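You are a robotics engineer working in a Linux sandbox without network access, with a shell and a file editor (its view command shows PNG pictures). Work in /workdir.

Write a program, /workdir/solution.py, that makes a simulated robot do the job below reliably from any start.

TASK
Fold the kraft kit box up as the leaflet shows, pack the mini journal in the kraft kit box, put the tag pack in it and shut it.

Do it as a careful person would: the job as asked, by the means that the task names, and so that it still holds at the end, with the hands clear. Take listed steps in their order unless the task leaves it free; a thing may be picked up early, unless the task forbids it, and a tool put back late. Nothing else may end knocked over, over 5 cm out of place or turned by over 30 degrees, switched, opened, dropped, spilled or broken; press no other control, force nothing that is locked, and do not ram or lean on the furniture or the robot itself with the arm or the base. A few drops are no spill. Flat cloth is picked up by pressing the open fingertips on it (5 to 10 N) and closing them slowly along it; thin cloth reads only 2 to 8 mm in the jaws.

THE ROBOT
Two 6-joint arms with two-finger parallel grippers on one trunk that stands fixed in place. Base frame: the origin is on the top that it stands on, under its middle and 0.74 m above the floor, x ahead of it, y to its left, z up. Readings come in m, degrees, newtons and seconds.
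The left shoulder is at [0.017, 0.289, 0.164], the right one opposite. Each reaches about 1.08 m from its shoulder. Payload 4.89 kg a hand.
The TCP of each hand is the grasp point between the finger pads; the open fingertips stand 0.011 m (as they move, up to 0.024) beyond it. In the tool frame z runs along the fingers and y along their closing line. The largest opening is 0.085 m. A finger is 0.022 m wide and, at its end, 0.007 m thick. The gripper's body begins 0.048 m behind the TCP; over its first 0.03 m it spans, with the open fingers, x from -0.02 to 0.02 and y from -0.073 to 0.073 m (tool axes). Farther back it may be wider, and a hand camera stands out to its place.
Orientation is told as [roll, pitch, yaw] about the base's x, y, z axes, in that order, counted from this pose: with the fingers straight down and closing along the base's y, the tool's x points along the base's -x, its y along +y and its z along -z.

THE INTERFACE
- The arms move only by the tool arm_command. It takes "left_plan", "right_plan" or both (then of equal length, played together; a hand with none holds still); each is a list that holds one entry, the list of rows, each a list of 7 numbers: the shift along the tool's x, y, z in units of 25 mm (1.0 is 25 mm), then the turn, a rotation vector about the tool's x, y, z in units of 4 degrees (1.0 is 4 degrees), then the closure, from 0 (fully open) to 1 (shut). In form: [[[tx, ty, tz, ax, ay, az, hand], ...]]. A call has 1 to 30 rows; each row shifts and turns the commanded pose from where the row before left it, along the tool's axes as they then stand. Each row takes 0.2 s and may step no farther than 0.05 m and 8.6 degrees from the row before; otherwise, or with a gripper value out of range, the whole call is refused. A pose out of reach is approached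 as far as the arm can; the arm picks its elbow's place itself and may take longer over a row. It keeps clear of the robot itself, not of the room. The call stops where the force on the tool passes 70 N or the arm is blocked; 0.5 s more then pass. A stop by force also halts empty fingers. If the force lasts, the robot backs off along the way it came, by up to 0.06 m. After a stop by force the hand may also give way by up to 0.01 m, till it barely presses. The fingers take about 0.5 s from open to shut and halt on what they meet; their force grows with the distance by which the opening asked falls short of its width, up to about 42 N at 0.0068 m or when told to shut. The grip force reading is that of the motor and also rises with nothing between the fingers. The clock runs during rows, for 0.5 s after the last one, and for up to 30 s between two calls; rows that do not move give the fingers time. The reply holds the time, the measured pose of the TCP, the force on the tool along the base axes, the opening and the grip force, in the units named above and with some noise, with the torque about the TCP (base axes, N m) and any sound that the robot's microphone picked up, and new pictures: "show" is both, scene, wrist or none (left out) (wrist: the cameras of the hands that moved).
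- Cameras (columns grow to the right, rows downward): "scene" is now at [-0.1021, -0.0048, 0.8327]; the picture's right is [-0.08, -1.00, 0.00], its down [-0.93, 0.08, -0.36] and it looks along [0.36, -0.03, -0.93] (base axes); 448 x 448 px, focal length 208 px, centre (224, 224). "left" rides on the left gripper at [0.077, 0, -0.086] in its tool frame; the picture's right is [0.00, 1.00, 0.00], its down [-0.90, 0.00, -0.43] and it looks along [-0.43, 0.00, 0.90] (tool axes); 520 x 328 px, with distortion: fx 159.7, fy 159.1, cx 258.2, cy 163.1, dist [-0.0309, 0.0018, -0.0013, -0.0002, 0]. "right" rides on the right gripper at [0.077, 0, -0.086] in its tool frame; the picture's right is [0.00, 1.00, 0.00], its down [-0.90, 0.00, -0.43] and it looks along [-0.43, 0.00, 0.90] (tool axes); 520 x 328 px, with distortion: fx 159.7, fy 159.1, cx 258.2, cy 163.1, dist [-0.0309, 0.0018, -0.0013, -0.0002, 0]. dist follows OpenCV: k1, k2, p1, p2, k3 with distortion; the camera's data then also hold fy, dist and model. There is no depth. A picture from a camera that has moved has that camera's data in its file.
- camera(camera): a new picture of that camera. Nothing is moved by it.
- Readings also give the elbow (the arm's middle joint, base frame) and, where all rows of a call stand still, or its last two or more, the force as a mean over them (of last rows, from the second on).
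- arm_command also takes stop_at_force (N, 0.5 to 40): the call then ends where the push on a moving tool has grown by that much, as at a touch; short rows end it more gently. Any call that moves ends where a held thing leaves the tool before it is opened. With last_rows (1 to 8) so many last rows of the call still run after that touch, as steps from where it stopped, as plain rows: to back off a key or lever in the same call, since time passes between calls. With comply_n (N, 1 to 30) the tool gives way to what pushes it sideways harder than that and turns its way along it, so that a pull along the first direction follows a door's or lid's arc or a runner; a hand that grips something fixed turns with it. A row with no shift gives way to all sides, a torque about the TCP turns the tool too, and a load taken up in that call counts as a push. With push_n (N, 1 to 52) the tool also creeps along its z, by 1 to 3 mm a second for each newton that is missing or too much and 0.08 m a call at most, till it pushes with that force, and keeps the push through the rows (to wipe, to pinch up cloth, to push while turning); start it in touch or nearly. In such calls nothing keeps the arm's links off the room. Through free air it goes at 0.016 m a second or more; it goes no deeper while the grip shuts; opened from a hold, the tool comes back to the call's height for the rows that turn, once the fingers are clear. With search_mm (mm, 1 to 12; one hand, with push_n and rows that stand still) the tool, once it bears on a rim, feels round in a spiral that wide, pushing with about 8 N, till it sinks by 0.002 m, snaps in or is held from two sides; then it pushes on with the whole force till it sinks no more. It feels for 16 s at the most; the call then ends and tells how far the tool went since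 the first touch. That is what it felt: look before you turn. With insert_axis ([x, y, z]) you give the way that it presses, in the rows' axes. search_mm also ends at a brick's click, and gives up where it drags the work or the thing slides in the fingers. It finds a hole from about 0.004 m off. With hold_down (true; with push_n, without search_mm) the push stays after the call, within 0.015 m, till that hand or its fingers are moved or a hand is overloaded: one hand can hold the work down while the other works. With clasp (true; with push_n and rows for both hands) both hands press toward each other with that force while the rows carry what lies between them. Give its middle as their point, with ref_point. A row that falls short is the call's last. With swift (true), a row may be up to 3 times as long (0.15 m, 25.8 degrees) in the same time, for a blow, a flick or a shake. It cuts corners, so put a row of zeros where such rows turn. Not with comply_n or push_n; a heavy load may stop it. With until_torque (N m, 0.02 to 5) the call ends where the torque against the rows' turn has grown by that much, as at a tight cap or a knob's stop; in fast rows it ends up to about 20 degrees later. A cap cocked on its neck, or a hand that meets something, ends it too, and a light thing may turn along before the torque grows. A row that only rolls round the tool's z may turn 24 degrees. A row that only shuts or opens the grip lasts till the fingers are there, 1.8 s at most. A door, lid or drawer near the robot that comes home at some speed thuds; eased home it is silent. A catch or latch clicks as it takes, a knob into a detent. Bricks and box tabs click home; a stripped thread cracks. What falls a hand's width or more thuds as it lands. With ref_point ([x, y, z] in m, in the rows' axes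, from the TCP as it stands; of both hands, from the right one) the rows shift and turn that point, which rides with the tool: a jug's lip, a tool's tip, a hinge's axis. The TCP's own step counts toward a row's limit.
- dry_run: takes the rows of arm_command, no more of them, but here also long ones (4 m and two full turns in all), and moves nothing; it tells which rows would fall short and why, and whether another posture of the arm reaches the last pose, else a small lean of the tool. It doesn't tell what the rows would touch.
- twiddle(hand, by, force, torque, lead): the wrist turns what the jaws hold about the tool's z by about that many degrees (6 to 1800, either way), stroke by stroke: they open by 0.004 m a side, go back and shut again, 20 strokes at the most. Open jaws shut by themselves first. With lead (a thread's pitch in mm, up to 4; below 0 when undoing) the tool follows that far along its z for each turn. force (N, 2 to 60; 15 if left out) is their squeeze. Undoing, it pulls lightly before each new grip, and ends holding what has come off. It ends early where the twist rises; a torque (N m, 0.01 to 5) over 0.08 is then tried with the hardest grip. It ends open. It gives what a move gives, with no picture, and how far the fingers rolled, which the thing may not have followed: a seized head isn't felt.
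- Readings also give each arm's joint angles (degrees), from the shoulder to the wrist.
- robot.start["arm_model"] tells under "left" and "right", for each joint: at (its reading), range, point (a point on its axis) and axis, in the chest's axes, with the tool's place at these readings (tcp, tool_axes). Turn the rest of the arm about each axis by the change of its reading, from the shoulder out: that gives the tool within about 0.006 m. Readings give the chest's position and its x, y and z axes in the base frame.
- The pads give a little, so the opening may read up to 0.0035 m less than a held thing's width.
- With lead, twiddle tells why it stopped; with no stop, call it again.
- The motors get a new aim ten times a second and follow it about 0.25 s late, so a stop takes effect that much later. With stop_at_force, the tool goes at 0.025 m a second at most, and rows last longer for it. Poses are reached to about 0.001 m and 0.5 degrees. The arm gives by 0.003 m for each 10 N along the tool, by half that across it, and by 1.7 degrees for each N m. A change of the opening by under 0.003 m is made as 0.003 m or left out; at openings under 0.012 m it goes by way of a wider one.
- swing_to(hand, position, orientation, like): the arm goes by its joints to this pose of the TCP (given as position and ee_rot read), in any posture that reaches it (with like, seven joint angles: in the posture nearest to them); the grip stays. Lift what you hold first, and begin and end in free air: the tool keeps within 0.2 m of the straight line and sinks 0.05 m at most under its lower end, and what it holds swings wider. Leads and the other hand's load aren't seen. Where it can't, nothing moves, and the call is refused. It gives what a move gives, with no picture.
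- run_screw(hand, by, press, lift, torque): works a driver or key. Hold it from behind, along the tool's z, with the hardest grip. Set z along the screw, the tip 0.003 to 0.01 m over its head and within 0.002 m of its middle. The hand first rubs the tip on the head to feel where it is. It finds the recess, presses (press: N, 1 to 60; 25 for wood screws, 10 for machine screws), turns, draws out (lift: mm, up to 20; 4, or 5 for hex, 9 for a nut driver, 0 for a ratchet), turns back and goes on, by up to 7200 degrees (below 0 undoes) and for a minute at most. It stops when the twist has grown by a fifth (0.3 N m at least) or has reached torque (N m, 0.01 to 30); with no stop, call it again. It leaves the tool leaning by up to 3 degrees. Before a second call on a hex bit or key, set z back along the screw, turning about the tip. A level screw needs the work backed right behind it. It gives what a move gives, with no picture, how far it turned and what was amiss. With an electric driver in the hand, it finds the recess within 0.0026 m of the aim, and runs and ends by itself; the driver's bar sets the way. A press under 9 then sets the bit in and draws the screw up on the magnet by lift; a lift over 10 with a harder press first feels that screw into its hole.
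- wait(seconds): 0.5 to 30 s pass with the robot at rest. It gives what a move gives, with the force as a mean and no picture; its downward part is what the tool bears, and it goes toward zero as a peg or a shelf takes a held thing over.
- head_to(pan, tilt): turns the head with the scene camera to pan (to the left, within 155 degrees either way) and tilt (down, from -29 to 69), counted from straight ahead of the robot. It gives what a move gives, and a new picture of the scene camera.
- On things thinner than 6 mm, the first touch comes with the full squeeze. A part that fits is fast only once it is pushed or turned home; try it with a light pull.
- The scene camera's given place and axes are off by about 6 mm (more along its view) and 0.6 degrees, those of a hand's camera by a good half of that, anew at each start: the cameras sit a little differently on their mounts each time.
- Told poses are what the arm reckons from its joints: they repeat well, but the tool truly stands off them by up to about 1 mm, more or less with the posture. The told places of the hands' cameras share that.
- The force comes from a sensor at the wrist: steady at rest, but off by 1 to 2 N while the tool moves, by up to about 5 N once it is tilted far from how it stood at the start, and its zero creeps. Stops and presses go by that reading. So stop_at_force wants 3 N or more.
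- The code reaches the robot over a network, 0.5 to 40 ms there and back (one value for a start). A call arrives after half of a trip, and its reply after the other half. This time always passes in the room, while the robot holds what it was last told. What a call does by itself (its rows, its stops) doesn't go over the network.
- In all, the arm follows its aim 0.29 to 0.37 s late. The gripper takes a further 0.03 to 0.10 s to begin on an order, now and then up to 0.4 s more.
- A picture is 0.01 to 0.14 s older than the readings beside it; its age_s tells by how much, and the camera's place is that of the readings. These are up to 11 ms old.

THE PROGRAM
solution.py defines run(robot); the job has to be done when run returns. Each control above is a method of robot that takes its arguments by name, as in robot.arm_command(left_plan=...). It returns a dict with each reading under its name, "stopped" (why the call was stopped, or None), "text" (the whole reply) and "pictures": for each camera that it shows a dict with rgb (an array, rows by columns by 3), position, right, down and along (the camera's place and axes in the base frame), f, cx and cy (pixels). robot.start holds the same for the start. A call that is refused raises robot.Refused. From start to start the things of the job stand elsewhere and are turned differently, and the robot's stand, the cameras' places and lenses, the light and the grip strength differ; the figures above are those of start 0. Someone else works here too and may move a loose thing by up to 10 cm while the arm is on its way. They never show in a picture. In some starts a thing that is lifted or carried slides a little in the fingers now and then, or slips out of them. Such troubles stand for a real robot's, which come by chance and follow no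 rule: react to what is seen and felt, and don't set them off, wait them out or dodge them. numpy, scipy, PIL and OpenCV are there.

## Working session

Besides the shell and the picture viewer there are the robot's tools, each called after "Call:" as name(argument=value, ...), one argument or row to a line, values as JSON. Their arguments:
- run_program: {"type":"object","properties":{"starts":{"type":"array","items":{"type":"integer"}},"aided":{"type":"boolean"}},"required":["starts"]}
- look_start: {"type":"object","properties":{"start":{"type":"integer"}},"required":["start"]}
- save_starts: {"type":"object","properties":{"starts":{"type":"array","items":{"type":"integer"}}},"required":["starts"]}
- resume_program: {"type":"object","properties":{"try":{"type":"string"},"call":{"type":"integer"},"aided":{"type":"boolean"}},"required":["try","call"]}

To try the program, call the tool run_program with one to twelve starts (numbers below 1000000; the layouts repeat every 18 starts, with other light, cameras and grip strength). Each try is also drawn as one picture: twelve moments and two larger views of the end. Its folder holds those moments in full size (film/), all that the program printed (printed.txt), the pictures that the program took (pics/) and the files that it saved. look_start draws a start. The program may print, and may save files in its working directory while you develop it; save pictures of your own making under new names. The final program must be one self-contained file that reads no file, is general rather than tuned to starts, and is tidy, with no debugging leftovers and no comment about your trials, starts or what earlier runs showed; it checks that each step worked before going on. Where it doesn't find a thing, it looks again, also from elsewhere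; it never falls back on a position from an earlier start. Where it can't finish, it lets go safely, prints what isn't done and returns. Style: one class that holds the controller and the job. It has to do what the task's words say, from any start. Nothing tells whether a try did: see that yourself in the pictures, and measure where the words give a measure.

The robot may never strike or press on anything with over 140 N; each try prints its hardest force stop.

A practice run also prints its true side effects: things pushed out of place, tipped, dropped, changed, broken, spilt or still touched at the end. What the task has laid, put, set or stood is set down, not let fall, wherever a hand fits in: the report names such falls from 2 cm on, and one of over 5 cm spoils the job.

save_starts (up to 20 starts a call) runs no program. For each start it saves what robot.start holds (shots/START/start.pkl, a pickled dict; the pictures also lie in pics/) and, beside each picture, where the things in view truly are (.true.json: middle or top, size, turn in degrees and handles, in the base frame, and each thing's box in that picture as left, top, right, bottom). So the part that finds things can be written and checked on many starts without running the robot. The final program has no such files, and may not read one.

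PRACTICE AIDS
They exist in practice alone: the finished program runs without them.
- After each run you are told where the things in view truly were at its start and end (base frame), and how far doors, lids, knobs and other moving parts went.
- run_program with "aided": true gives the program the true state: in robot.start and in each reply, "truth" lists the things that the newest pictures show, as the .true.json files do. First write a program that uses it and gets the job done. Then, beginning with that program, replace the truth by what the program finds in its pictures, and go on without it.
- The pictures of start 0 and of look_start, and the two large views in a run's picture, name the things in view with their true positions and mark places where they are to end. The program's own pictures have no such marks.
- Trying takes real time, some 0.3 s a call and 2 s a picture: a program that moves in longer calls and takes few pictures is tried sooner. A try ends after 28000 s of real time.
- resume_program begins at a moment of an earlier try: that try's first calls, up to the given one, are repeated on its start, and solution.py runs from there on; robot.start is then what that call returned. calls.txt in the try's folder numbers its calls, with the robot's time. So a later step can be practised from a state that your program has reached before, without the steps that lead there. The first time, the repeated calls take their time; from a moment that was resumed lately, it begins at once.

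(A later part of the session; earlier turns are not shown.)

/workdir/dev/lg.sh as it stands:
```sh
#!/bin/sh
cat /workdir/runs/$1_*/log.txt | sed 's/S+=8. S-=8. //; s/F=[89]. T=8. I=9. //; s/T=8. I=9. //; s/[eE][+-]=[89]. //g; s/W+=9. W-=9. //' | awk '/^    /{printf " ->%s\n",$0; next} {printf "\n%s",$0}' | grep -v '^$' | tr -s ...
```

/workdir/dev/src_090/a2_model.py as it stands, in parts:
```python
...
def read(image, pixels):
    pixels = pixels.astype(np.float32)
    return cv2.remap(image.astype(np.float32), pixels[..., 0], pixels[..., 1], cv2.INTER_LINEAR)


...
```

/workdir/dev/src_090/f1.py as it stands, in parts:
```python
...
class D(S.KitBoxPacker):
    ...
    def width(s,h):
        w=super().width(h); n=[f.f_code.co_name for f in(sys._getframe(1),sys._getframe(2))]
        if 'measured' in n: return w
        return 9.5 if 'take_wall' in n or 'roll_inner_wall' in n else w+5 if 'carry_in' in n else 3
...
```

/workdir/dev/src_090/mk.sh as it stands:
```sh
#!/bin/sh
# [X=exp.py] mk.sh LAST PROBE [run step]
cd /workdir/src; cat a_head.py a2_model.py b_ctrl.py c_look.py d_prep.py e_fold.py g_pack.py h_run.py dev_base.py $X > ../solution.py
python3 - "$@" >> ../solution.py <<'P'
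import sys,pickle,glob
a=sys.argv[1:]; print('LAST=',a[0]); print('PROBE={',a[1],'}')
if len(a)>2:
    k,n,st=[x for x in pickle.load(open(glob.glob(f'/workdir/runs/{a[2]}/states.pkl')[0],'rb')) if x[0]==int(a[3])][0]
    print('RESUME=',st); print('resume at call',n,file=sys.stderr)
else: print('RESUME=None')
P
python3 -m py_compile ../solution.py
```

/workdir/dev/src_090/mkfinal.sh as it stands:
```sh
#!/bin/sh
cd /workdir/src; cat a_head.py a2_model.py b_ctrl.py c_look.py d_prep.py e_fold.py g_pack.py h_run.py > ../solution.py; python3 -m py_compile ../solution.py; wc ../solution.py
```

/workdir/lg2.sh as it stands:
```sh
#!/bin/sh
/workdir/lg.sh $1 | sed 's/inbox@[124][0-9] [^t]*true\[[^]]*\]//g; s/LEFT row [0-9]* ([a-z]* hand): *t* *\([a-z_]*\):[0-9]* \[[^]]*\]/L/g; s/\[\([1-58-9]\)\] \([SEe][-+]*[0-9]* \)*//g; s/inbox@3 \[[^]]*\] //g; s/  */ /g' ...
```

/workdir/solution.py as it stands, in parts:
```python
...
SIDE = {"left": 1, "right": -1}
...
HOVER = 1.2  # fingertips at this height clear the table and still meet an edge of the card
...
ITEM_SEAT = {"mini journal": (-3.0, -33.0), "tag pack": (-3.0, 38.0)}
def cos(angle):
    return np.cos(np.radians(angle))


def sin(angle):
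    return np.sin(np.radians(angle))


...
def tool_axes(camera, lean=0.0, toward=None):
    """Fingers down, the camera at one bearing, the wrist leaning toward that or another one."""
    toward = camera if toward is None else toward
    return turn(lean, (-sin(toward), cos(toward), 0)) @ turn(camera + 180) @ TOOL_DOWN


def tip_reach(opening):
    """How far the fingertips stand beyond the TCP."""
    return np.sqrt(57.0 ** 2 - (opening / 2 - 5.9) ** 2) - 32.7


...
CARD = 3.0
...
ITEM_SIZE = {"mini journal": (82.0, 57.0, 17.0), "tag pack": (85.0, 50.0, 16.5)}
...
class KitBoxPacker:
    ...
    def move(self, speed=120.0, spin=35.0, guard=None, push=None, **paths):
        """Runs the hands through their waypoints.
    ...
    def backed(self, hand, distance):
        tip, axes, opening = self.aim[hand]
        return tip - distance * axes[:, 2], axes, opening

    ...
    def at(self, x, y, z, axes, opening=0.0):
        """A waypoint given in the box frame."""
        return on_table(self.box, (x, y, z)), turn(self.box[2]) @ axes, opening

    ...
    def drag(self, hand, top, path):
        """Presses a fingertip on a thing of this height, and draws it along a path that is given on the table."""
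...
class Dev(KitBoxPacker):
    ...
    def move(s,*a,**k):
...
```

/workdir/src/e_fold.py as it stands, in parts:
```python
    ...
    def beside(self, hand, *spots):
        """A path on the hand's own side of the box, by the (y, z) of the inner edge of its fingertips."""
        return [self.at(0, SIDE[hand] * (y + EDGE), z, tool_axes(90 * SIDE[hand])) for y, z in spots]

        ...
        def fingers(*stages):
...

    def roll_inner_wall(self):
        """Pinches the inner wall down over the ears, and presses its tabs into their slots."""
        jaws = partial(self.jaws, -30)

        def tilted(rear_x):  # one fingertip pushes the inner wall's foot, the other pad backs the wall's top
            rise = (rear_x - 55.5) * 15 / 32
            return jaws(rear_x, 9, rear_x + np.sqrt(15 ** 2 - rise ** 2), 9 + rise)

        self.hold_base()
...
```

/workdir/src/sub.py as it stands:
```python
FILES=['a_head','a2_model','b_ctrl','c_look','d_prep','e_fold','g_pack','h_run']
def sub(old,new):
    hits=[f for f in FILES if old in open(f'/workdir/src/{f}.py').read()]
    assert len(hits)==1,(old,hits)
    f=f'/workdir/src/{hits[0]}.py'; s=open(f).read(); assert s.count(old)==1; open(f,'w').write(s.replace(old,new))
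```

Call:
run_program(
  starts=[386,395,394,400],
  aided=true,
)

```text
start 386: the program ran to its end; ended at 943 s after 443 calls; force stops 0; side effects: none; picture: runs/096_start386/film.png
truly, at the start (base frame, m): kraft kit box middle [0.197, 0.049, 0.002], turned 83.0 degrees; mini journal middle [0.11, -0.199, 0.009], turned 78.0 degrees; kraft kit box inside top [0.195, 0.049, 0.003], turned 83.0 degrees; tag pack middle [0.175, 0.305, 0.008], turned -179.0 degrees; pink t-shirt middle [0.162, 0.725, 0.023], its own corners (two of the hem, then the upper outer ends) [[0.107, 0.773, 0.035], [0.258, 0.775, 0.002], [0.176, 0.629, 0.001], [0.088, 0.756, 0.027]], the middle of its top edge [0.096, 0.77, 0.002], 25% lying open; kraft kit box inner wall middle [0.33, 0.032, 0.002], turned to 0.0 degrees (shut 90.0, open 0.0); kraft kit box wall top middle [0.308, 0.035, 0.002], turned to -0.0 degrees (shut 90.0, open 0.0); kraft kit box front wall middle [0.285, 0.038, 0.002], turned to -0.0 degrees (shut 90.0, open 0.0); kraft kit box left front ear middle [0.272, -0.068, 0.002], turned to 0.0 degrees (shut 90.0, open 0.0); kraft kit box right front ear middle [0.3, 0.142, 0.002], turned to 0.0 degrees (shut 90.0, open 0.0)
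truly, at the end (base frame, m): kraft kit box inside top [0.278, -0.059, 0.003], turned 64.0 degrees; kraft kit box left lid wing middle [0.24, -0.13, 0.025], turned to 97.3 degrees (shut 90.0, open 0.0); kraft kit box right lid wing middle [0.31, 0.015, 0.025], turned to 95.9 degrees (shut 90.0, open 0.0); kraft kit box left side middle [0.242, -0.138, 0.021], turned to 89.7 degrees (shut 90.0, open 0.0); kraft kit box right side middle [0.317, 0.018, 0.021], turned to 89.7 degrees (shut 90.0, open 0.0); kraft kit box lid middle [0.273, -0.057, 0.039], turned to 94.3 degrees (shut 90.0, open 0.0); kraft kit box wall top middle [0.339, -0.088, 0.04], turned to 94.8 degrees (shut 90.0, open 0.0); kraft kit box inner wall middle [0.336, -0.087, 0.021], turned to 84.3 degrees (shut 90.0, open 0.0); kraft kit box back wall middle [0.216, -0.03, 0.021], turned to 86.9 degrees (shut 90.0, open 0.0); kraft kit box front wall middle [0.342, -0.09, 0.021], turned to 89.3 degrees (shut 90.0, open 0.0)
truly, parts that move: kraft kit box inner wall turns from 90 (shut) to 0 (open) degrees: 0 at the start, -0.1 to 103.3 on the way, 84.3 at the end; kraft kit box wall top turns from 90 (shut) to 0 (open) degrees: -0 at the start, -0.1 to 98.5 on the way, 94.8 at the end; kraft kit box front wall turns from 90 (shut) to 0 (open) degrees: -0 at the start, -0 to 90.8 on the way, 89.3 at the end; kraft kit box left front ear turns from 90 (shut) to 0 (open) degrees: 0 at the start, -47.4 to 147.9 on the way, 89.5 at the end; kraft kit box right front ear turns from 90 (shut) to 0 (open) degrees: 0 at the start, -45.8 to 146.5 on the way, 89.5 at the end; kraft kit box right side turns from 90 (shut) to 0 (open) degrees: 0 at the start, 0 to 150.7 on the way, 89.7 at the end; kraft kit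 box left side turns from 90 (shut) to 0 (open) degrees: 0 at the start, 0 to 151.1 on the way, 89.7 at the end; kraft kit box right back ear turns from 90 (shut) to 0 (open) degrees: 0 at the start, -45.8 to 150.6 on the way, 89.3 at the end
Trying to lock the inner wall: the tabs have not clicked home.

start 395: the program ran to its end; ended at 878 s after 412 calls; force stops 1, the hardest at 70 N; side effects: none; picture: runs/096_start395/film.png
truly, at the start (base frame, m): kraft kit box middle [0.216, 0.104, 0.002], turned 97.0 degrees; mini journal middle [0.204, -0.131, 0.009], turned -179.0 degrees; kraft kit box inside top [0.215, 0.104, 0.003], turned 97.0 degrees; tag pack middle [0.238, 0.294, 0.008], turned -111.0 degrees; kraft kit box right front ear middle [0.294, 0.22, 0.002], turned to 0.0 degrees (shut 90.0, open 0.0); kraft kit box inner wall middle [0.35, 0.119, 0.002], turned to 0.0 degrees (shut 90.0, open 0.0); kraft kit box left front ear middle [0.318, 0.009, 0.002], turned to 0.0 degrees (shut 90.0, open 0.0); kraft kit box wall top middle [0.327, 0.117, 0.002], turned to -0.0 degrees (shut 90.0, open 0.0); kraft kit box right side middle [0.204, 0.21, 0.002], turned to 0.0 degrees (shut 90.0, open 0.0); kraft kit box front wall middle [0.305, 0.114, 0.002], turned to -0.0 degrees (shut 90.0, open 0.0)
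truly, at the end (base frame, m): kraft kit box inside top [0.277, -0.058, 0.003], turned 65.0 degrees; kraft kit box right lid wing middle [0.309, 0.016, 0.026], turned to 96.9 degrees (shut 90.0, open 0.0); kraft kit box left lid wing middle [0.24, -0.129, 0.026], turned to 96.9 degrees (shut 90.0, open 0.0); kraft kit box right side middle [0.315, 0.02, 0.021], turned to 89.7 degrees (shut 90.0, open 0.0); kraft kit box left side middle [0.242, -0.137, 0.021], turned to 89.7 degrees (shut 90.0, open 0.0); kraft kit box lid middle [0.272, -0.056, 0.04], turned to 93.7 degrees (shut 90.0, open 0.0); kraft kit box wall top middle [0.339, -0.087, 0.04], turned to 95.1 degrees (shut 90.0, open 0.0); kraft kit box inner wall middle [0.336, -0.085, 0.021], turned to 85.4 degrees (shut 90.0, open 0.0); kraft kit box back wall middle [0.215, -0.029, 0.021], turned to 86.8 degrees (shut 90.0, open 0.0); kraft kit box front wall middle [0.342, -0.088, 0.021], turned to 89.3 degrees (shut 90.0, open 0.0); kit box leaflet middle [-0.161, 0.011, 0.133], turned 89.0 degrees
truly, parts that move: kraft kit box right front ear turns from 90 (shut) to 0 (open) degrees: 0 at the start, -56.9 to 147.4 on the way, 89.5 at the end; kraft kit box inner wall turns from 90 (shut) to 0 (open) degrees: 0 at the start, -0.3 to 108.7 on the way, 85.4 at the end; kraft kit box left front ear turns from 90 (shut) to 0 (open) degrees: 0 at the start, -48.5 to 146.3 on the way, 89.5 at the end; kraft kit box wall top turns from 90 (shut) to 0 (open) degrees: -0 at the start, -0.2 to 98.5 on the way, 95.1 at the end; kraft kit box right side turns from 90 (shut) to 0 (open) degrees: 0 at the start, 0 to 153.8 on the way, 89.7 at the end; kraft kit box front wall turns from 90 (shut) to 0 (open) degrees: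 -0 at the start, -0 to 90.7 on the way, 89.3 at the end; kraft kit box back wall turns from 90 (shut) to 0 (open) degrees: -0 at the start, -0.5 to 90.7 on the way, 86.8 at the end; kraft kit box right back ear turns from 90 (shut) to 0 (open) degrees: 0 at the start, -56.8 to 152.5 on the way, 89.2 at the end
Trying to put the tag pack in: stopped in row 2 (left hand): the force on the tool passed its limit at 70 N (the readings are from after the stop); the commanded pose is now the measured one.

start 394: the program ran to its end; ended at 857 s after 408 calls; force stops 1, the hardest at 70 N; side effects: none; picture: runs/096_start394/film.png
truly, at the start (base frame, m): kraft kit box middle [0.21, 0.071, 0.002], turned 84.0 degrees; mini journal middle [0.17, -0.284, 0.009], turned 128.0 degrees; kraft kit box inside top [0.209, 0.071, 0.003], turned 84.0 degrees; tag pack middle [0.189, 0.254, 0.008], turned 79.0 degrees; kraft kit box left front ear middle [0.289, -0.043, 0.002], turned to 0.0 degrees (shut 90.0, open 0.0); kraft kit box inner wall middle [0.344, 0.057, 0.002], turned to 0.0 degrees (shut 90.0, open 0.0); kraft kit box wall top middle [0.321, 0.06, 0.002], turned to -0.0 degrees (shut 90.0, open 0.0); kraft kit box front wall middle [0.299, 0.062, 0.002], turned to -0.0 degrees (shut 90.0, open 0.0)
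truly, at the end (base frame, m): kraft kit box inside top [0.277, -0.058, 0.003], turned 65.0 degrees; kraft kit box right lid wing middle [0.308, 0.016, 0.025], turned to 96.7 degrees (shut 90.0, open 0.0); kraft kit box left lid wing middle [0.24, -0.129, 0.025], turned to 98.1 degrees (shut 90.0, open 0.0); kraft kit box right side middle [0.315, 0.02, 0.021], turned to 89.7 degrees (shut 90.0, open 0.0); kraft kit box left side middle [0.242, -0.137, 0.021], turned to 89.7 degrees (shut 90.0, open 0.0); kraft kit box lid middle [0.272, -0.055, 0.039], turned to 94.2 degrees (shut 90.0, open 0.0); kraft kit box wall top middle [0.338, -0.086, 0.04], turned to 94.8 degrees (shut 90.0, open 0.0); kraft kit box inner wall middle [0.335, -0.085, 0.021], turned to 85.6 degrees (shut 90.0, open 0.0); kraft kit box back wall middle [0.215, -0.029, 0.021], turned to 86.9 degrees (shut 90.0, open 0.0); kraft kit box front wall middle [0.341, -0.088, 0.021], turned to 89.3 degrees (shut 90.0, open 0.0); kit box leaflet middle [-0.163, -0.099, 0.133], turned 90.0 degrees
truly, parts that move: kraft kit box left front ear turns from 90 (shut) to 0 (open) degrees: 0 at the start, -53.4 to 147.6 on the way, 89.5 at the end; kraft kit box inner wall turns from 90 (shut) to 0 (open) degrees: 0 at the start, 0 to 104.4 on the way, 85.6 at the end; kraft kit box wall top turns from 90 (shut) to 0 (open) degrees: -0 at the start, -0 to 98.5 on the way, 94.8 at the end; kraft kit box front wall turns from 90 (shut) to 0 (open) degrees: -0 at the start, -0 to 90.7 on the way, 89.3 at the end; kraft kit box right side turns from 90 (shut) to 0 (open) degrees: 0 at the start, 0 to 151.6 on the way, 89.7 at the end; kraft kit box right front ear turns from 90 (shut) to 0 (open) degrees: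 0 at the start, -49.1 to 146.3 on the way, 89.5 at the end; kraft kit box right back ear turns from 90 (shut) to 0 (open) degrees: 0 at the start, -49.1 to 152 on the way, 89.3 at the end; kraft kit box left side turns from 90 (shut) to 0 (open) degrees: 0 at the start, 0 to 152.8 on the way, 89.7 at the end
Trying to pack the mini journal: stopped in row 2 (right hand): the force on the tool passed its limit at 70 N (the readings are from after the stop); the commanded pose is now the measured one.

start 400: the program ran to its end; ended at 834 s after 384 calls; force stops 0; side effects: none; picture: runs/096_start400/film.png
truly, at the start (base frame, m): kraft kit box middle [0.199, -0.034, 0.002], turned 126.0 degrees; mini journal middle [0.116, -0.285, 0.009], turned -95.0 degrees; kraft kit box inside top [0.198, -0.035, 0.003], turned 126.0 degrees; tag pack middle [0.19, 0.202, 0.008], turned 126.0 degrees; kraft kit box inner wall middle [0.307, 0.045, 0.002], turned to 0.0 degrees (shut 90.0, open 0.0); kraft kit box left front ear middle [0.334, -0.066, 0.002], turned to -0.0 degrees (shut 90.0, open 0.0); kraft kit box wall top middle [0.289, 0.032, 0.002], turned to 0.0 degrees (shut 90.0, open 0.0)
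truly, at the end (base frame, m): kraft kit box inside top [0.279, -0.057, 0.003], turned 64.0 degrees; kraft kit box right lid wing middle [0.31, 0.017, 0.026], turned to 97.8 degrees (shut 90.0, open 0.0); kraft kit box left lid wing middle [0.241, -0.128, 0.026], turned to 96.8 degrees (shut 90.0, open 0.0); kraft kit box right side middle [0.317, 0.021, 0.021], turned to 89.3 degrees (shut 90.0, open 0.0); kraft kit box left side middle [0.243, -0.136, 0.021], turned to 89.3 degrees (shut 90.0, open 0.0); kraft kit box lid middle [0.274, -0.055, 0.041], turned to 93.1 degrees (shut 90.0, open 0.0); kraft kit box wall top middle [0.34, -0.086, 0.04], turned to 92.2 degrees (shut 90.0, open 0.0); kraft kit box inner wall middle [0.337, -0.085, 0.021], turned to 88.4 degrees (shut 90.0, open 0.0); kraft kit box back wall middle [0.217, -0.027, 0.021], turned to 86.8 degrees (shut 90.0, open 0.0); kraft kit box front wall middle [0.343, -0.087, 0.021], turned to 89.3 degrees (shut 90.0, open 0.0)
truly, parts that move: kraft kit box inner wall turns from 90 (shut) to 0 (open) degrees: 0 at the start, 0 to 127.7 on the way, 88.4 at the end; kraft kit box left front ear turns from 90 (shut) to 0 (open) degrees: -0 at the start, -48 to 145.1 on the way, 89.5 at the end; kraft kit box wall top turns from 90 (shut) to 0 (open) degrees: 0 at the start, 0 to 98.5 on the way, 92.2 at the end; kraft kit box left side turns from 90 (shut) to 0 (open) degrees: 0 at the start, 0 to 151.3 on the way, 89.3 at the end; kraft kit box right front ear turns from 90 (shut) to 0 (open) degrees: 0 at the start, -54.1 to 145.7 on the way, 89.5 at the end; kraft kit box left back ear turns from 90 (shut) to 0 (open) degrees: 0 at the start, -47.9 to 149.8 on the way, 89.2 at the end; kraft kit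 box back wall turns from 90 (shut) to 0 (open) degrees: -0 at the start, -0.9 to 90.7 on the way, 86.8 at the end; kraft kit box front wall turns from 90 (shut) to 0 (open) degrees: -0 at the start, -0 to 90.7 on the way, 89.3 at the end
```

```bash
cd /workdir; ./lg2.sh 096
```

```text
== 096_start386
 [0] min[108 -201 -12] tag[174 308 -89] fb 0.55 [192 50 -7] err[-4.9 -0.1 0.5] min[307 -275 -59] tag[312 270 -75]err[5 -1 -0] fb 0.44 [212 19 -36] err[-3.2 -0.5 -0.4] cal[-1.2 0.4 -0.1] [6] L F52 T57 I16 [7] mv[5 -1 -7] I52 min[305 -273 -59] tag[306 272 -75]
 FAIL RuntimeError('the tabs have not clicked home')
 click2 mv[1 2 -4] F89 T91 I88 0.61 e-87 [10] [11] T95 I84 W-98 [12] W+96 [13] [14] min[305 -273 -59] B44 P56 0.71 true[-3 -32 12 0] [15] tag[306 272 -75] 0.83 true[-4 38 11 0] [16] 0.71 true[-3 -35 12 -1] 0.83 true[-5 38 11 0] [17] B87 L94 P85 [18]
 DONE S+90 S-90 E+90 E-90 F89 T95 I84 e+89 e-89 B87 L94 W+96 W-97 P85
== 096_start394
 [0] min[171 -282 38] tag[186 253 -12] fb 0.77 [206 70 -6] err[-3.7 -1.1 -0.0] min[302 -277 18] tag[148 294 -15] tag[307 297 13]err[0 5 1] fb 0.72 [210 17 -35] err[-2.5 -1.9 -0.0] cal[-0.7 0.8 -0.4] [6] L F52 T57 I15 [7] L click2 F89 T93 I86 [10] [11] W-99 [12] W+97 [13] [14] min[304 -275 18]
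 !! carry_in.grip 675s |R [118.8 -184.8 0.3] F[-1 -1 2] w57.2 stopped in row 2 (right hand): the force on the tool passed its limit at 70 N (the readings are from after the stop); the commanded pose is now the measured one
 FAIL RuntimeError('stopped in row 2 (right hand): the force on the tool passed its limit at 70 N (the readings are from after the stop); the commanded pose is now the measured one')
 L B44 P56 min[304 -274 17] 0.70 true[-7 -33 12 -0] [15] tag[307 293 12] err[-2.6 0.3 -0.2] 0.83 true[-2 38 11 -0] [16] 0.71 true[-7 -33 12 -0] err[-2.6 0.2 -0.2] 0.83 true[-2 38 11 -0] [17] B87 L94 P85 [18]
 DONE S+90 S-90 E+90 E-90 F89 T95 I86 e+89 e-89 B87 L94 W+97 W-98 P84
== 096_start395
 [0] min[203 -131 -89] tag[241 296 -20] fb 0.84 [216 106 6] err[-0.2 2.2 0.2] min[305 -277 57] tag[302 328 -6] fb 0.72 [209 21 -34] err[-2.2 0.9 0.4] cal[0.0 -0.4 0.4] [6] L F52 T57 I15 [7] click2 mv[5 4 -5] F89 T91 I88 [10] B38 [11] T94 I84 W-98 [12] W+98 [13] [14] min[305 -275 57] B44 P56 0.72 true[-4 -33 12 -0] [15] tag[301 330 -6] tag[305 275 -18]
 !! carry_in.grip 736s |L [-113.1 314.7 -0.1] e[-0.0 -0.0 3.3] w67.7 stopped in row 2 (left hand): the force on the tool passed its limit at 70 N (the readings are from after the stop); the commanded pose is now the measured one
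 FAIL RuntimeError('stopped in row 2 (left hand): the force on the tool passed its limit at 70 N (the readings are from after the stop); the commanded pose is now the measured one')
 tag[305 275 -18] 0.82 true[-6 38 11 -0] [16] 0.73 true[-5 -33 12 -0] 0.82 true[-6 38 11 -0] [17] B87 L94 P86 [18]
 DONE S+90 S-90 E+90 E-90 F89 T95 I85 e+89 e-89 B87 L94 W+97 W-97 P84
== 096_start400
 [0] min[110 -290 -5]err[-6 -5 -0] tag[185 201 36]err[-5 -1 0] fb 0.83 [194 -36 36] err[-5.7 1.2 0.3] min[316 -277 -43] tag[311 282 65] fb 0.78 [214 12 -35] err[-3.1 -4.0 0.3] cal[0.4 -0.6 0.1] 0.61 S+89 E+-26 e+-26 [6] L F52 T57 I14 [7] L click2 mv[8 7 -9] F89 T92 I87 0.61 e-87 [10] [11] W-97 [12] W+98 [13] [14] min[313 -274 -43] B44 P56 0.67 true[-4 -33 12 0] [15] tag[309 277 65] 0.82 true[-4 37 11 0] [16] 0.68 true[-4 -35 12 -2] 0.82 true[-4 37 11 0] [17] L93 P86 [18]
 DONE S+89 S-89 E+90 E-90 F89 T92 I88 e+89 e-89 B44 L93 W+98 W-97 P84
```

```bash
cd /workdir; for r in 096_start386 096_start400 096_start395 096_start394; do echo "== $r"; sed -n '/\[7\]/,/\[8\]/p' runs/$r/moves.txt | grep -v "travel\|let_go\|descend" | cut -c1-150 | sed 's/roll_inner_wall/r/' | head -19; done
```

```text
== 096_start386
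## [7] call 135 lock the inner wall
hold_base 290s |L [-34.9 44.9 5.0] e[0.1 -0.1 2.2] F[-2 -0 8]
hold_base 292s |L [-34.8 44.8 4.5] e[0.2 -0.2 1.6] F[-5 4 28]
r 296s |lF[-5 5 31] |R [76.7 -30.4 48.3]
r 298s |lF[-5 4 31] |R [42.0 -30.0 48.8] F[5 0 1] w76.2
r 300s |lF[-5 4 32] |R [57.4 -30.4 37.0] e[3.7 -0.4 2.5] F[9 -2 6] w48.1
r 303s |lF[-5 4 31] |R [56.6 -30.2 26.7] F[2 1 3] w31.1
r 305s |lF[-5 4 31] |R [60.8 -29.6 16.0] e[0.1 0.4 2.0] F[3 -0 8] w22.9
r 306s |lF[-5 4 31] |R [60.2 -29.7 11.0] e[0.5 0.3 2.0] F[4 1 8] w23.3
r 308s |lF[-5 3 31] |R [61.3 -29.6 11.0] e[-1.7 0.4 2.0] F[-1 1 6] w21.5
lift 310s |L [-35.3 43.2 74.8] e[-0.6 -1.6 -10.2] |rF[-0 1 6]
r 312s |L [64.1 69.7 52.6] |rF[1 1 6]
r 313s |L [63.8 70.3 47.7] |rF[1 1 6]
r 316s |R [70.2 -29.3 15.3] e[-2.9 0.7 3.8] F[-2 -2 12] w28.1
r 318s |L [62.6 69.5 37.3] e[-1.4 -0.5 4.5] F[-7 -1 15] |rF[-0 -2 13]
r 323s |lF[-5 -1 13] |R [66.0 -28.6 13.8] e[2.5 1.4 4.8] F[10 1 13] w20.7
r 324s |L [64.1 69.8 47.4] |rF[6 1 13]
r 327s |R [70.6 -29.1 17.2] e[-3.4 0.9 5.5] F[-6 0 16] w27.8
r 330s |L [63.5 70.0 37.4] e[-0.5 0.0 4.6] F[-6 2 15] |rF[-3 0 16]
== 096_start400
## [7] call 135 lock the inner wall
hold_base 296s |L [-34.6 45.1 5.5] e[0.4 0.1 2.7] F[-1 0 8]
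hold_base 298s |L [-34.4 45.0 5.0] e[0.6 0.0 2.1] F[-5 6 28]
r 302s |lF[-5 6 31] |R [76.5 -30.8 48.4]
r 304s |lF[-4 5 31] |R [41.9 -30.2 48.6] F[4 -1 1] w76.0
r 306s |lF[-5 5 31] |R [58.1 -30.2 36.5] e[4.3 -0.2 2.0] F[10 -3 4] w48.4
r 308s |lF[-5 5 31] |R [57.4 -30.3 30.2] e[0.6 -0.3 4.2] F[2 -1 6] w46.0
r 311s |lF[-5 3 33] |R [59.5 -30.2 11.7] e[-1.2 -0.2 -2.3] F[-4 3 1] w26.4
##  LEFT row 3 (right hand): t r:869 [-2 4 34]
r 313s |lF[-4 2 34] |R [60.4 -30.3 9.9] F[2 0 3] w24.0
r 314s |lF[-4 2 34] |R [64.1 -30.5 9.8] e[1.1 -0.5 0.8] F[5 -2 3] w15.6
lift 316s |L [-34.4 42.6 74.5] e[-1.2 -1.3 -10.5]
r 319s |L [64.2 69.6 52.7]
r 320s |L [64.2 69.6 47.6]
r 323s |R [72.3 -29.7 11.9] w18.0
##  !! r 325s |L [63.7 69.8 43.4] e[-0.3 -0.2 10.6] F[-8 -2 31] heard: click, click
r 329s |lF[-4 -1 28] |R [62.9 -30.0 9.3] w14.4
r 337s |L [-34.3 90.2 83.1]
leave_wall.grip 339s |R [63.2 -29.8 9.1] w30.4
== 096_start395
## [7] call 135 lock the inner wall
hold_base 291s |L [-34.4 45.8 5.4] e[0.6 0.8 2.6] F[-2 -0 6]
hold_base 293s |L [-34.3 45.6 5.0] e[0.7 0.6 2.1] F[-6 6 28]
r 297s |lF[-6 6 34] |R [76.9 -30.2 49.4]
r 299s |lF[-6 5 34] |R [42.6 -29.9 49.1] e[1.6 0.1 0.6] F[3 0 0] w76.3
r 301s |lF[-6 5 34] |R [57.3 -30.3 37.2] e[3.6 -0.3 2.7] F[6 -2 6] w48.5
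r 303s |lF[-6 5 34] |R [57.5 -30.0 30.1] e[0.7 0.0 4.1] F[2 -2 6] w44.9
r 306s |lF[-4 4 33] |R [60.7 -29.6 13.9] w23.1
r 307s |lF[-4 4 33] |R [60.4 -30.0 9.5] F[2 -0 3] w22.8
r 308s |lF[-4 4 33] |R [63.1 -29.9 9.3] F[1 1 2] w17.7
lift 310s |L [-34.8 44.0 74.3] e[-0.5 -1.6 -10.7]
r 312s |L [63.8 70.0 52.0]
r 314s |L [63.6 70.0 47.0]
r 316s |R [73.2 -29.5 12.1] F[2 -1 4] w18.9
r 318s |L [63.4 69.8 42.8] e[-0.6 -0.2 10.0] F[-11 -4 28]
r 323s |lF[-5 1 19] |R [63.6 -29.9 8.6] F[2 -2 0] w16.0
r 325s |L [63.8 69.7 48.0]
r 328s |R [74.2 -30.0 12.0] F[1 -0 3] w18.9
##  !! r 330s |L [63.7 69.9 38.7] e[-0.3 -0.1 5.9] F[-9 -0 18] heard: click, click
== 096_start394
## [7] call 142 lock the inner wall
hold_base 301s |L [-34.6 44.6 5.3] e[0.4 -0.4 2.5] F[-3 -1 8]
hold_base 303s |L [-34.5 44.5 4.8] e[0.5 -0.5 2.0] F[-7 3 30]
r 307s |lF[-7 3 32] |R [75.9 -30.7 49.2] F[1 1 2]
r 309s |lF[-7 3 32] |R [42.3 -29.9 48.6] e[1.3 0.1 0.1] F[5 1 3] w76.0
r 311s |lF[-8 2 32] |R [59.0 -30.9 35.4] e[5.2 -0.9 0.9] F[14 -4 3] w47.2
##  LEFT row 8 (right hand): t r:869 [-5 7 32]
r 315s |lF[-8 3 32] |R [57.4 -30.3 26.6] F[3 -1 3] w30.4
r 317s |lF[-8 2 32] |R [60.2 -29.8 15.5] e[-0.6 0.2 1.5] F[1 0 3] w22.0
r 319s |lF[-7 2 32] |R [59.6 -29.9 9.7] F[1 -0 3] w22.8
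r 320s |lF[-7 2 32] |R [62.4 -30.2 9.9] F[0 0 4] w16.8
lift 322s |L [-34.9 43.1 74.5] e[-0.3 -1.2 -10.5]
r 324s |L [63.0 70.6 53.0]
r 325s |L [63.6 70.5 47.5]
r 328s |R [72.2 -29.5 12.7] e[-0.9 0.5 1.2] F[0 0 2] w17.6
##  !! r 330s |L [63.3 70.8 42.9] e[-0.7 0.8 10.0] F[-11 -0 31] heard: click, click
r 334s |lF[-3 -2 25] |R [62.7 -30.2 9.5] w14.8
r 342s |L [-35.2 91.0 83.2] e[-0.2 1.0 -0.7]
leave_wall.grip 343s |R [62.8 -30.2 9.1] w30.0
```

```bash
cd /workdir/src; python3 - <<'E'
from sub import sub
sub('''        self.move(**{hand: [(*self.aim[hand][:2], opening)] * 4})
        return self.width(hand)
''','''        tip, axes, before = self.aim[hand]
        growth = tip_reach(opening) - tip_reach(before)  # closing fingers lengthen faster than the arm draws back
        first = [self.backed(hand, growth)] * 3 if growth > 1.5 else []
        self.move(**{hand: first + [(tip, axes, opening)] * 4})
        return self.width(hand)
''')
E
tail -c 200 a2_model.py | cat -A | tail -3; for f in a_head a2_model b_ctrl c_look d_prep e_fold g_pack; do echo "$f: $(tail -n1 $f.py | wc -c)"; done
sh mk.sh 18 ""; timeout 500 python3 f1.py 18 0 13 2>&1 | tail -12; sh mkfinal.sh; python3 - <<'E'
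import ast,re
s=open('/workdir/solution.py').read(); t=ast.parse(s)
names=[n.name for n in ast.walk(t) if isinstance(n,ast.FunctionDef)]+[x.id for n in t.body if isinstance(n,ast.Assign) for x in n.targets if isinstance(x,ast.Name)]+[(a.asname or a.name) for n in t.body if isinstance(n,(ast.Import,ast.ImportFrom)) for a in n.names]
print([n for n in set(names) if len(re.findall(r'\b'+n+r'\b',s))<2])
for f in ast.walk(t):
    if isinstance(f,ast.FunctionDef):
        st={n.id for n in ast.walk(f) if isinstance(n,ast.Name) and isinstance(n.ctx,ast.Store)}|{a.arg for a in f.args.args}
        ld={n.id for n in ast.walk(f) if isinstance(n,ast.Name) and isinstance(n.ctx,ast.Load)}
        if st-ld-{'_'}: print(f.name,st-ld)
print(max(map(len,s.split('\n'))), [ (i,len(l)) for i,l in enumerate(s.split('\n'),1) if len(l)>130])
L=s.split('\n')
for i,l in enumerate(L):
    if l.strip().startswith('# ----'): print(i,repr(L[i-1][:30]),l.strip()[-30:])
E
```

```text
    return np.array([*grid[spot][:2], heading]), score$
$
$
a_head: 1
a2_model: 1
b_ctrl: 1
c_look: 1
d_prep: 1
e_fold: 50
g_pack: 53
0
   nudge [210.  20. -35.]
   park.drag foot=3(r)
   shut mast=14(rw1)
  t=870
13
   nudge [163.  20. 232.]
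   nudge [210.  20. 325.]
   shut mast=14(rw1)
  t=903
 1153  7286 62648 ../solution.py
['__init__', 'run']
resting {'self'}
reaching {'self'}
clamp_spots {'self'}
140 [(332, 132), (781, 132), (794, 131), (829, 140), (1011, 134)]
97 '' ----- the shapes of the things
167 '' --------------------- pictures
354 '' ------------- moving the hands
500 '' ---------------------- looking
615 '' ------------------ making room
731 '' ---------------------- folding
970 '        self.slide_box(PACK_ST' --------- packing and shutting
1087 '            raise RuntimeError' ---------------------- the job
```

```bash
cd /workdir/src; echo >> e_fold.py; echo >> g_pack.py; python3 - <<'E'
from sub import sub
sub('''    grid = np.stack(np.meshgrid(np.arange(-150, 150, 1.5), np.arange(-195, 195, 1.5), level + ITEM_SIZE[name][2]), axis=-1)[:, :, 0]
''','''    top = level + ITEM_SIZE[name][2]
    grid = np.stack(np.meshgrid(np.arange(-150, 150, 1.5), np.arange(-195, 195, 1.5), top), axis=-1)[:, :, 0]
''')
sub('''        self.move(speed=12.0, **{hand: beside((134.5, HOVER), (127.5, HOVER), (126.5, -0.3), (121, -0.3), (120.5, 4), (118.5, 10))})
''','''        self.move(speed=12.0, **{hand: beside((134.5, HOVER), (127.5, HOVER), (126.5, -0.3), (121, -0.3),
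                                              (120.5, 4), (118.5, 10))})
''')
sub('''            return self.at(end * (65.7 + 33 * cos(angle) + clear * sin(angle)), side * (90 - 33 * sin(angle) + clear * cos(angle)),
''','''            return self.at(end * (65.7 + 33 * cos(angle) + clear * sin(angle)),
                           side * (90 - 33 * sin(angle) + clear * cos(angle)),
''')
sub('''        self.move(speed=30.0, right=fingers(*((x + 5, z + 11, x, z) for x, z in ((147, 10), (143.5, 20), (137, 30), (128, 39), (114, 48)))))
''','''        arc = ((147, 10), (143.5, 20), (137, 30), (128, 39), (114, 48))
        self.move(speed=30.0, right=fingers(*((x + 5, z + 11, x, z) for x, z in arc)))
''')
sub('''        self.drag(hand, CARD + ITEM_SIZE[name][2], [
            self.at(x, y, 0, tool_axes(90 * SIDE[hand] + heading)) for x, y, heading in np.linspace(place, (*ITEM_SEAT[name], 0), 4)])
''','''        self.drag(hand, CARD + ITEM_SIZE[name][2], [self.at(x, y, 0, tool_axes(90 * SIDE[hand] + heading))
                                                    for x, y, heading in np.linspace(place, (*ITEM_SEAT[name], 0), 4)])
''')
E
sh mk.sh 18 ""; timeout 500 python3 f1.py 18 0 2>&1 | tail -5; sh mkfinal.sh; cp -r ../src ../dev/src_097; md5sum ../solution.py
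```

```text
0
   nudge [210.  20. -35.]
   park.drag foot=3(r)
   shut mast=14(rw1)
  t=870
 1159  7291 62794 ../solution.py
52fcc42873eeb54cae213139cd69e264  ../solution.py
```

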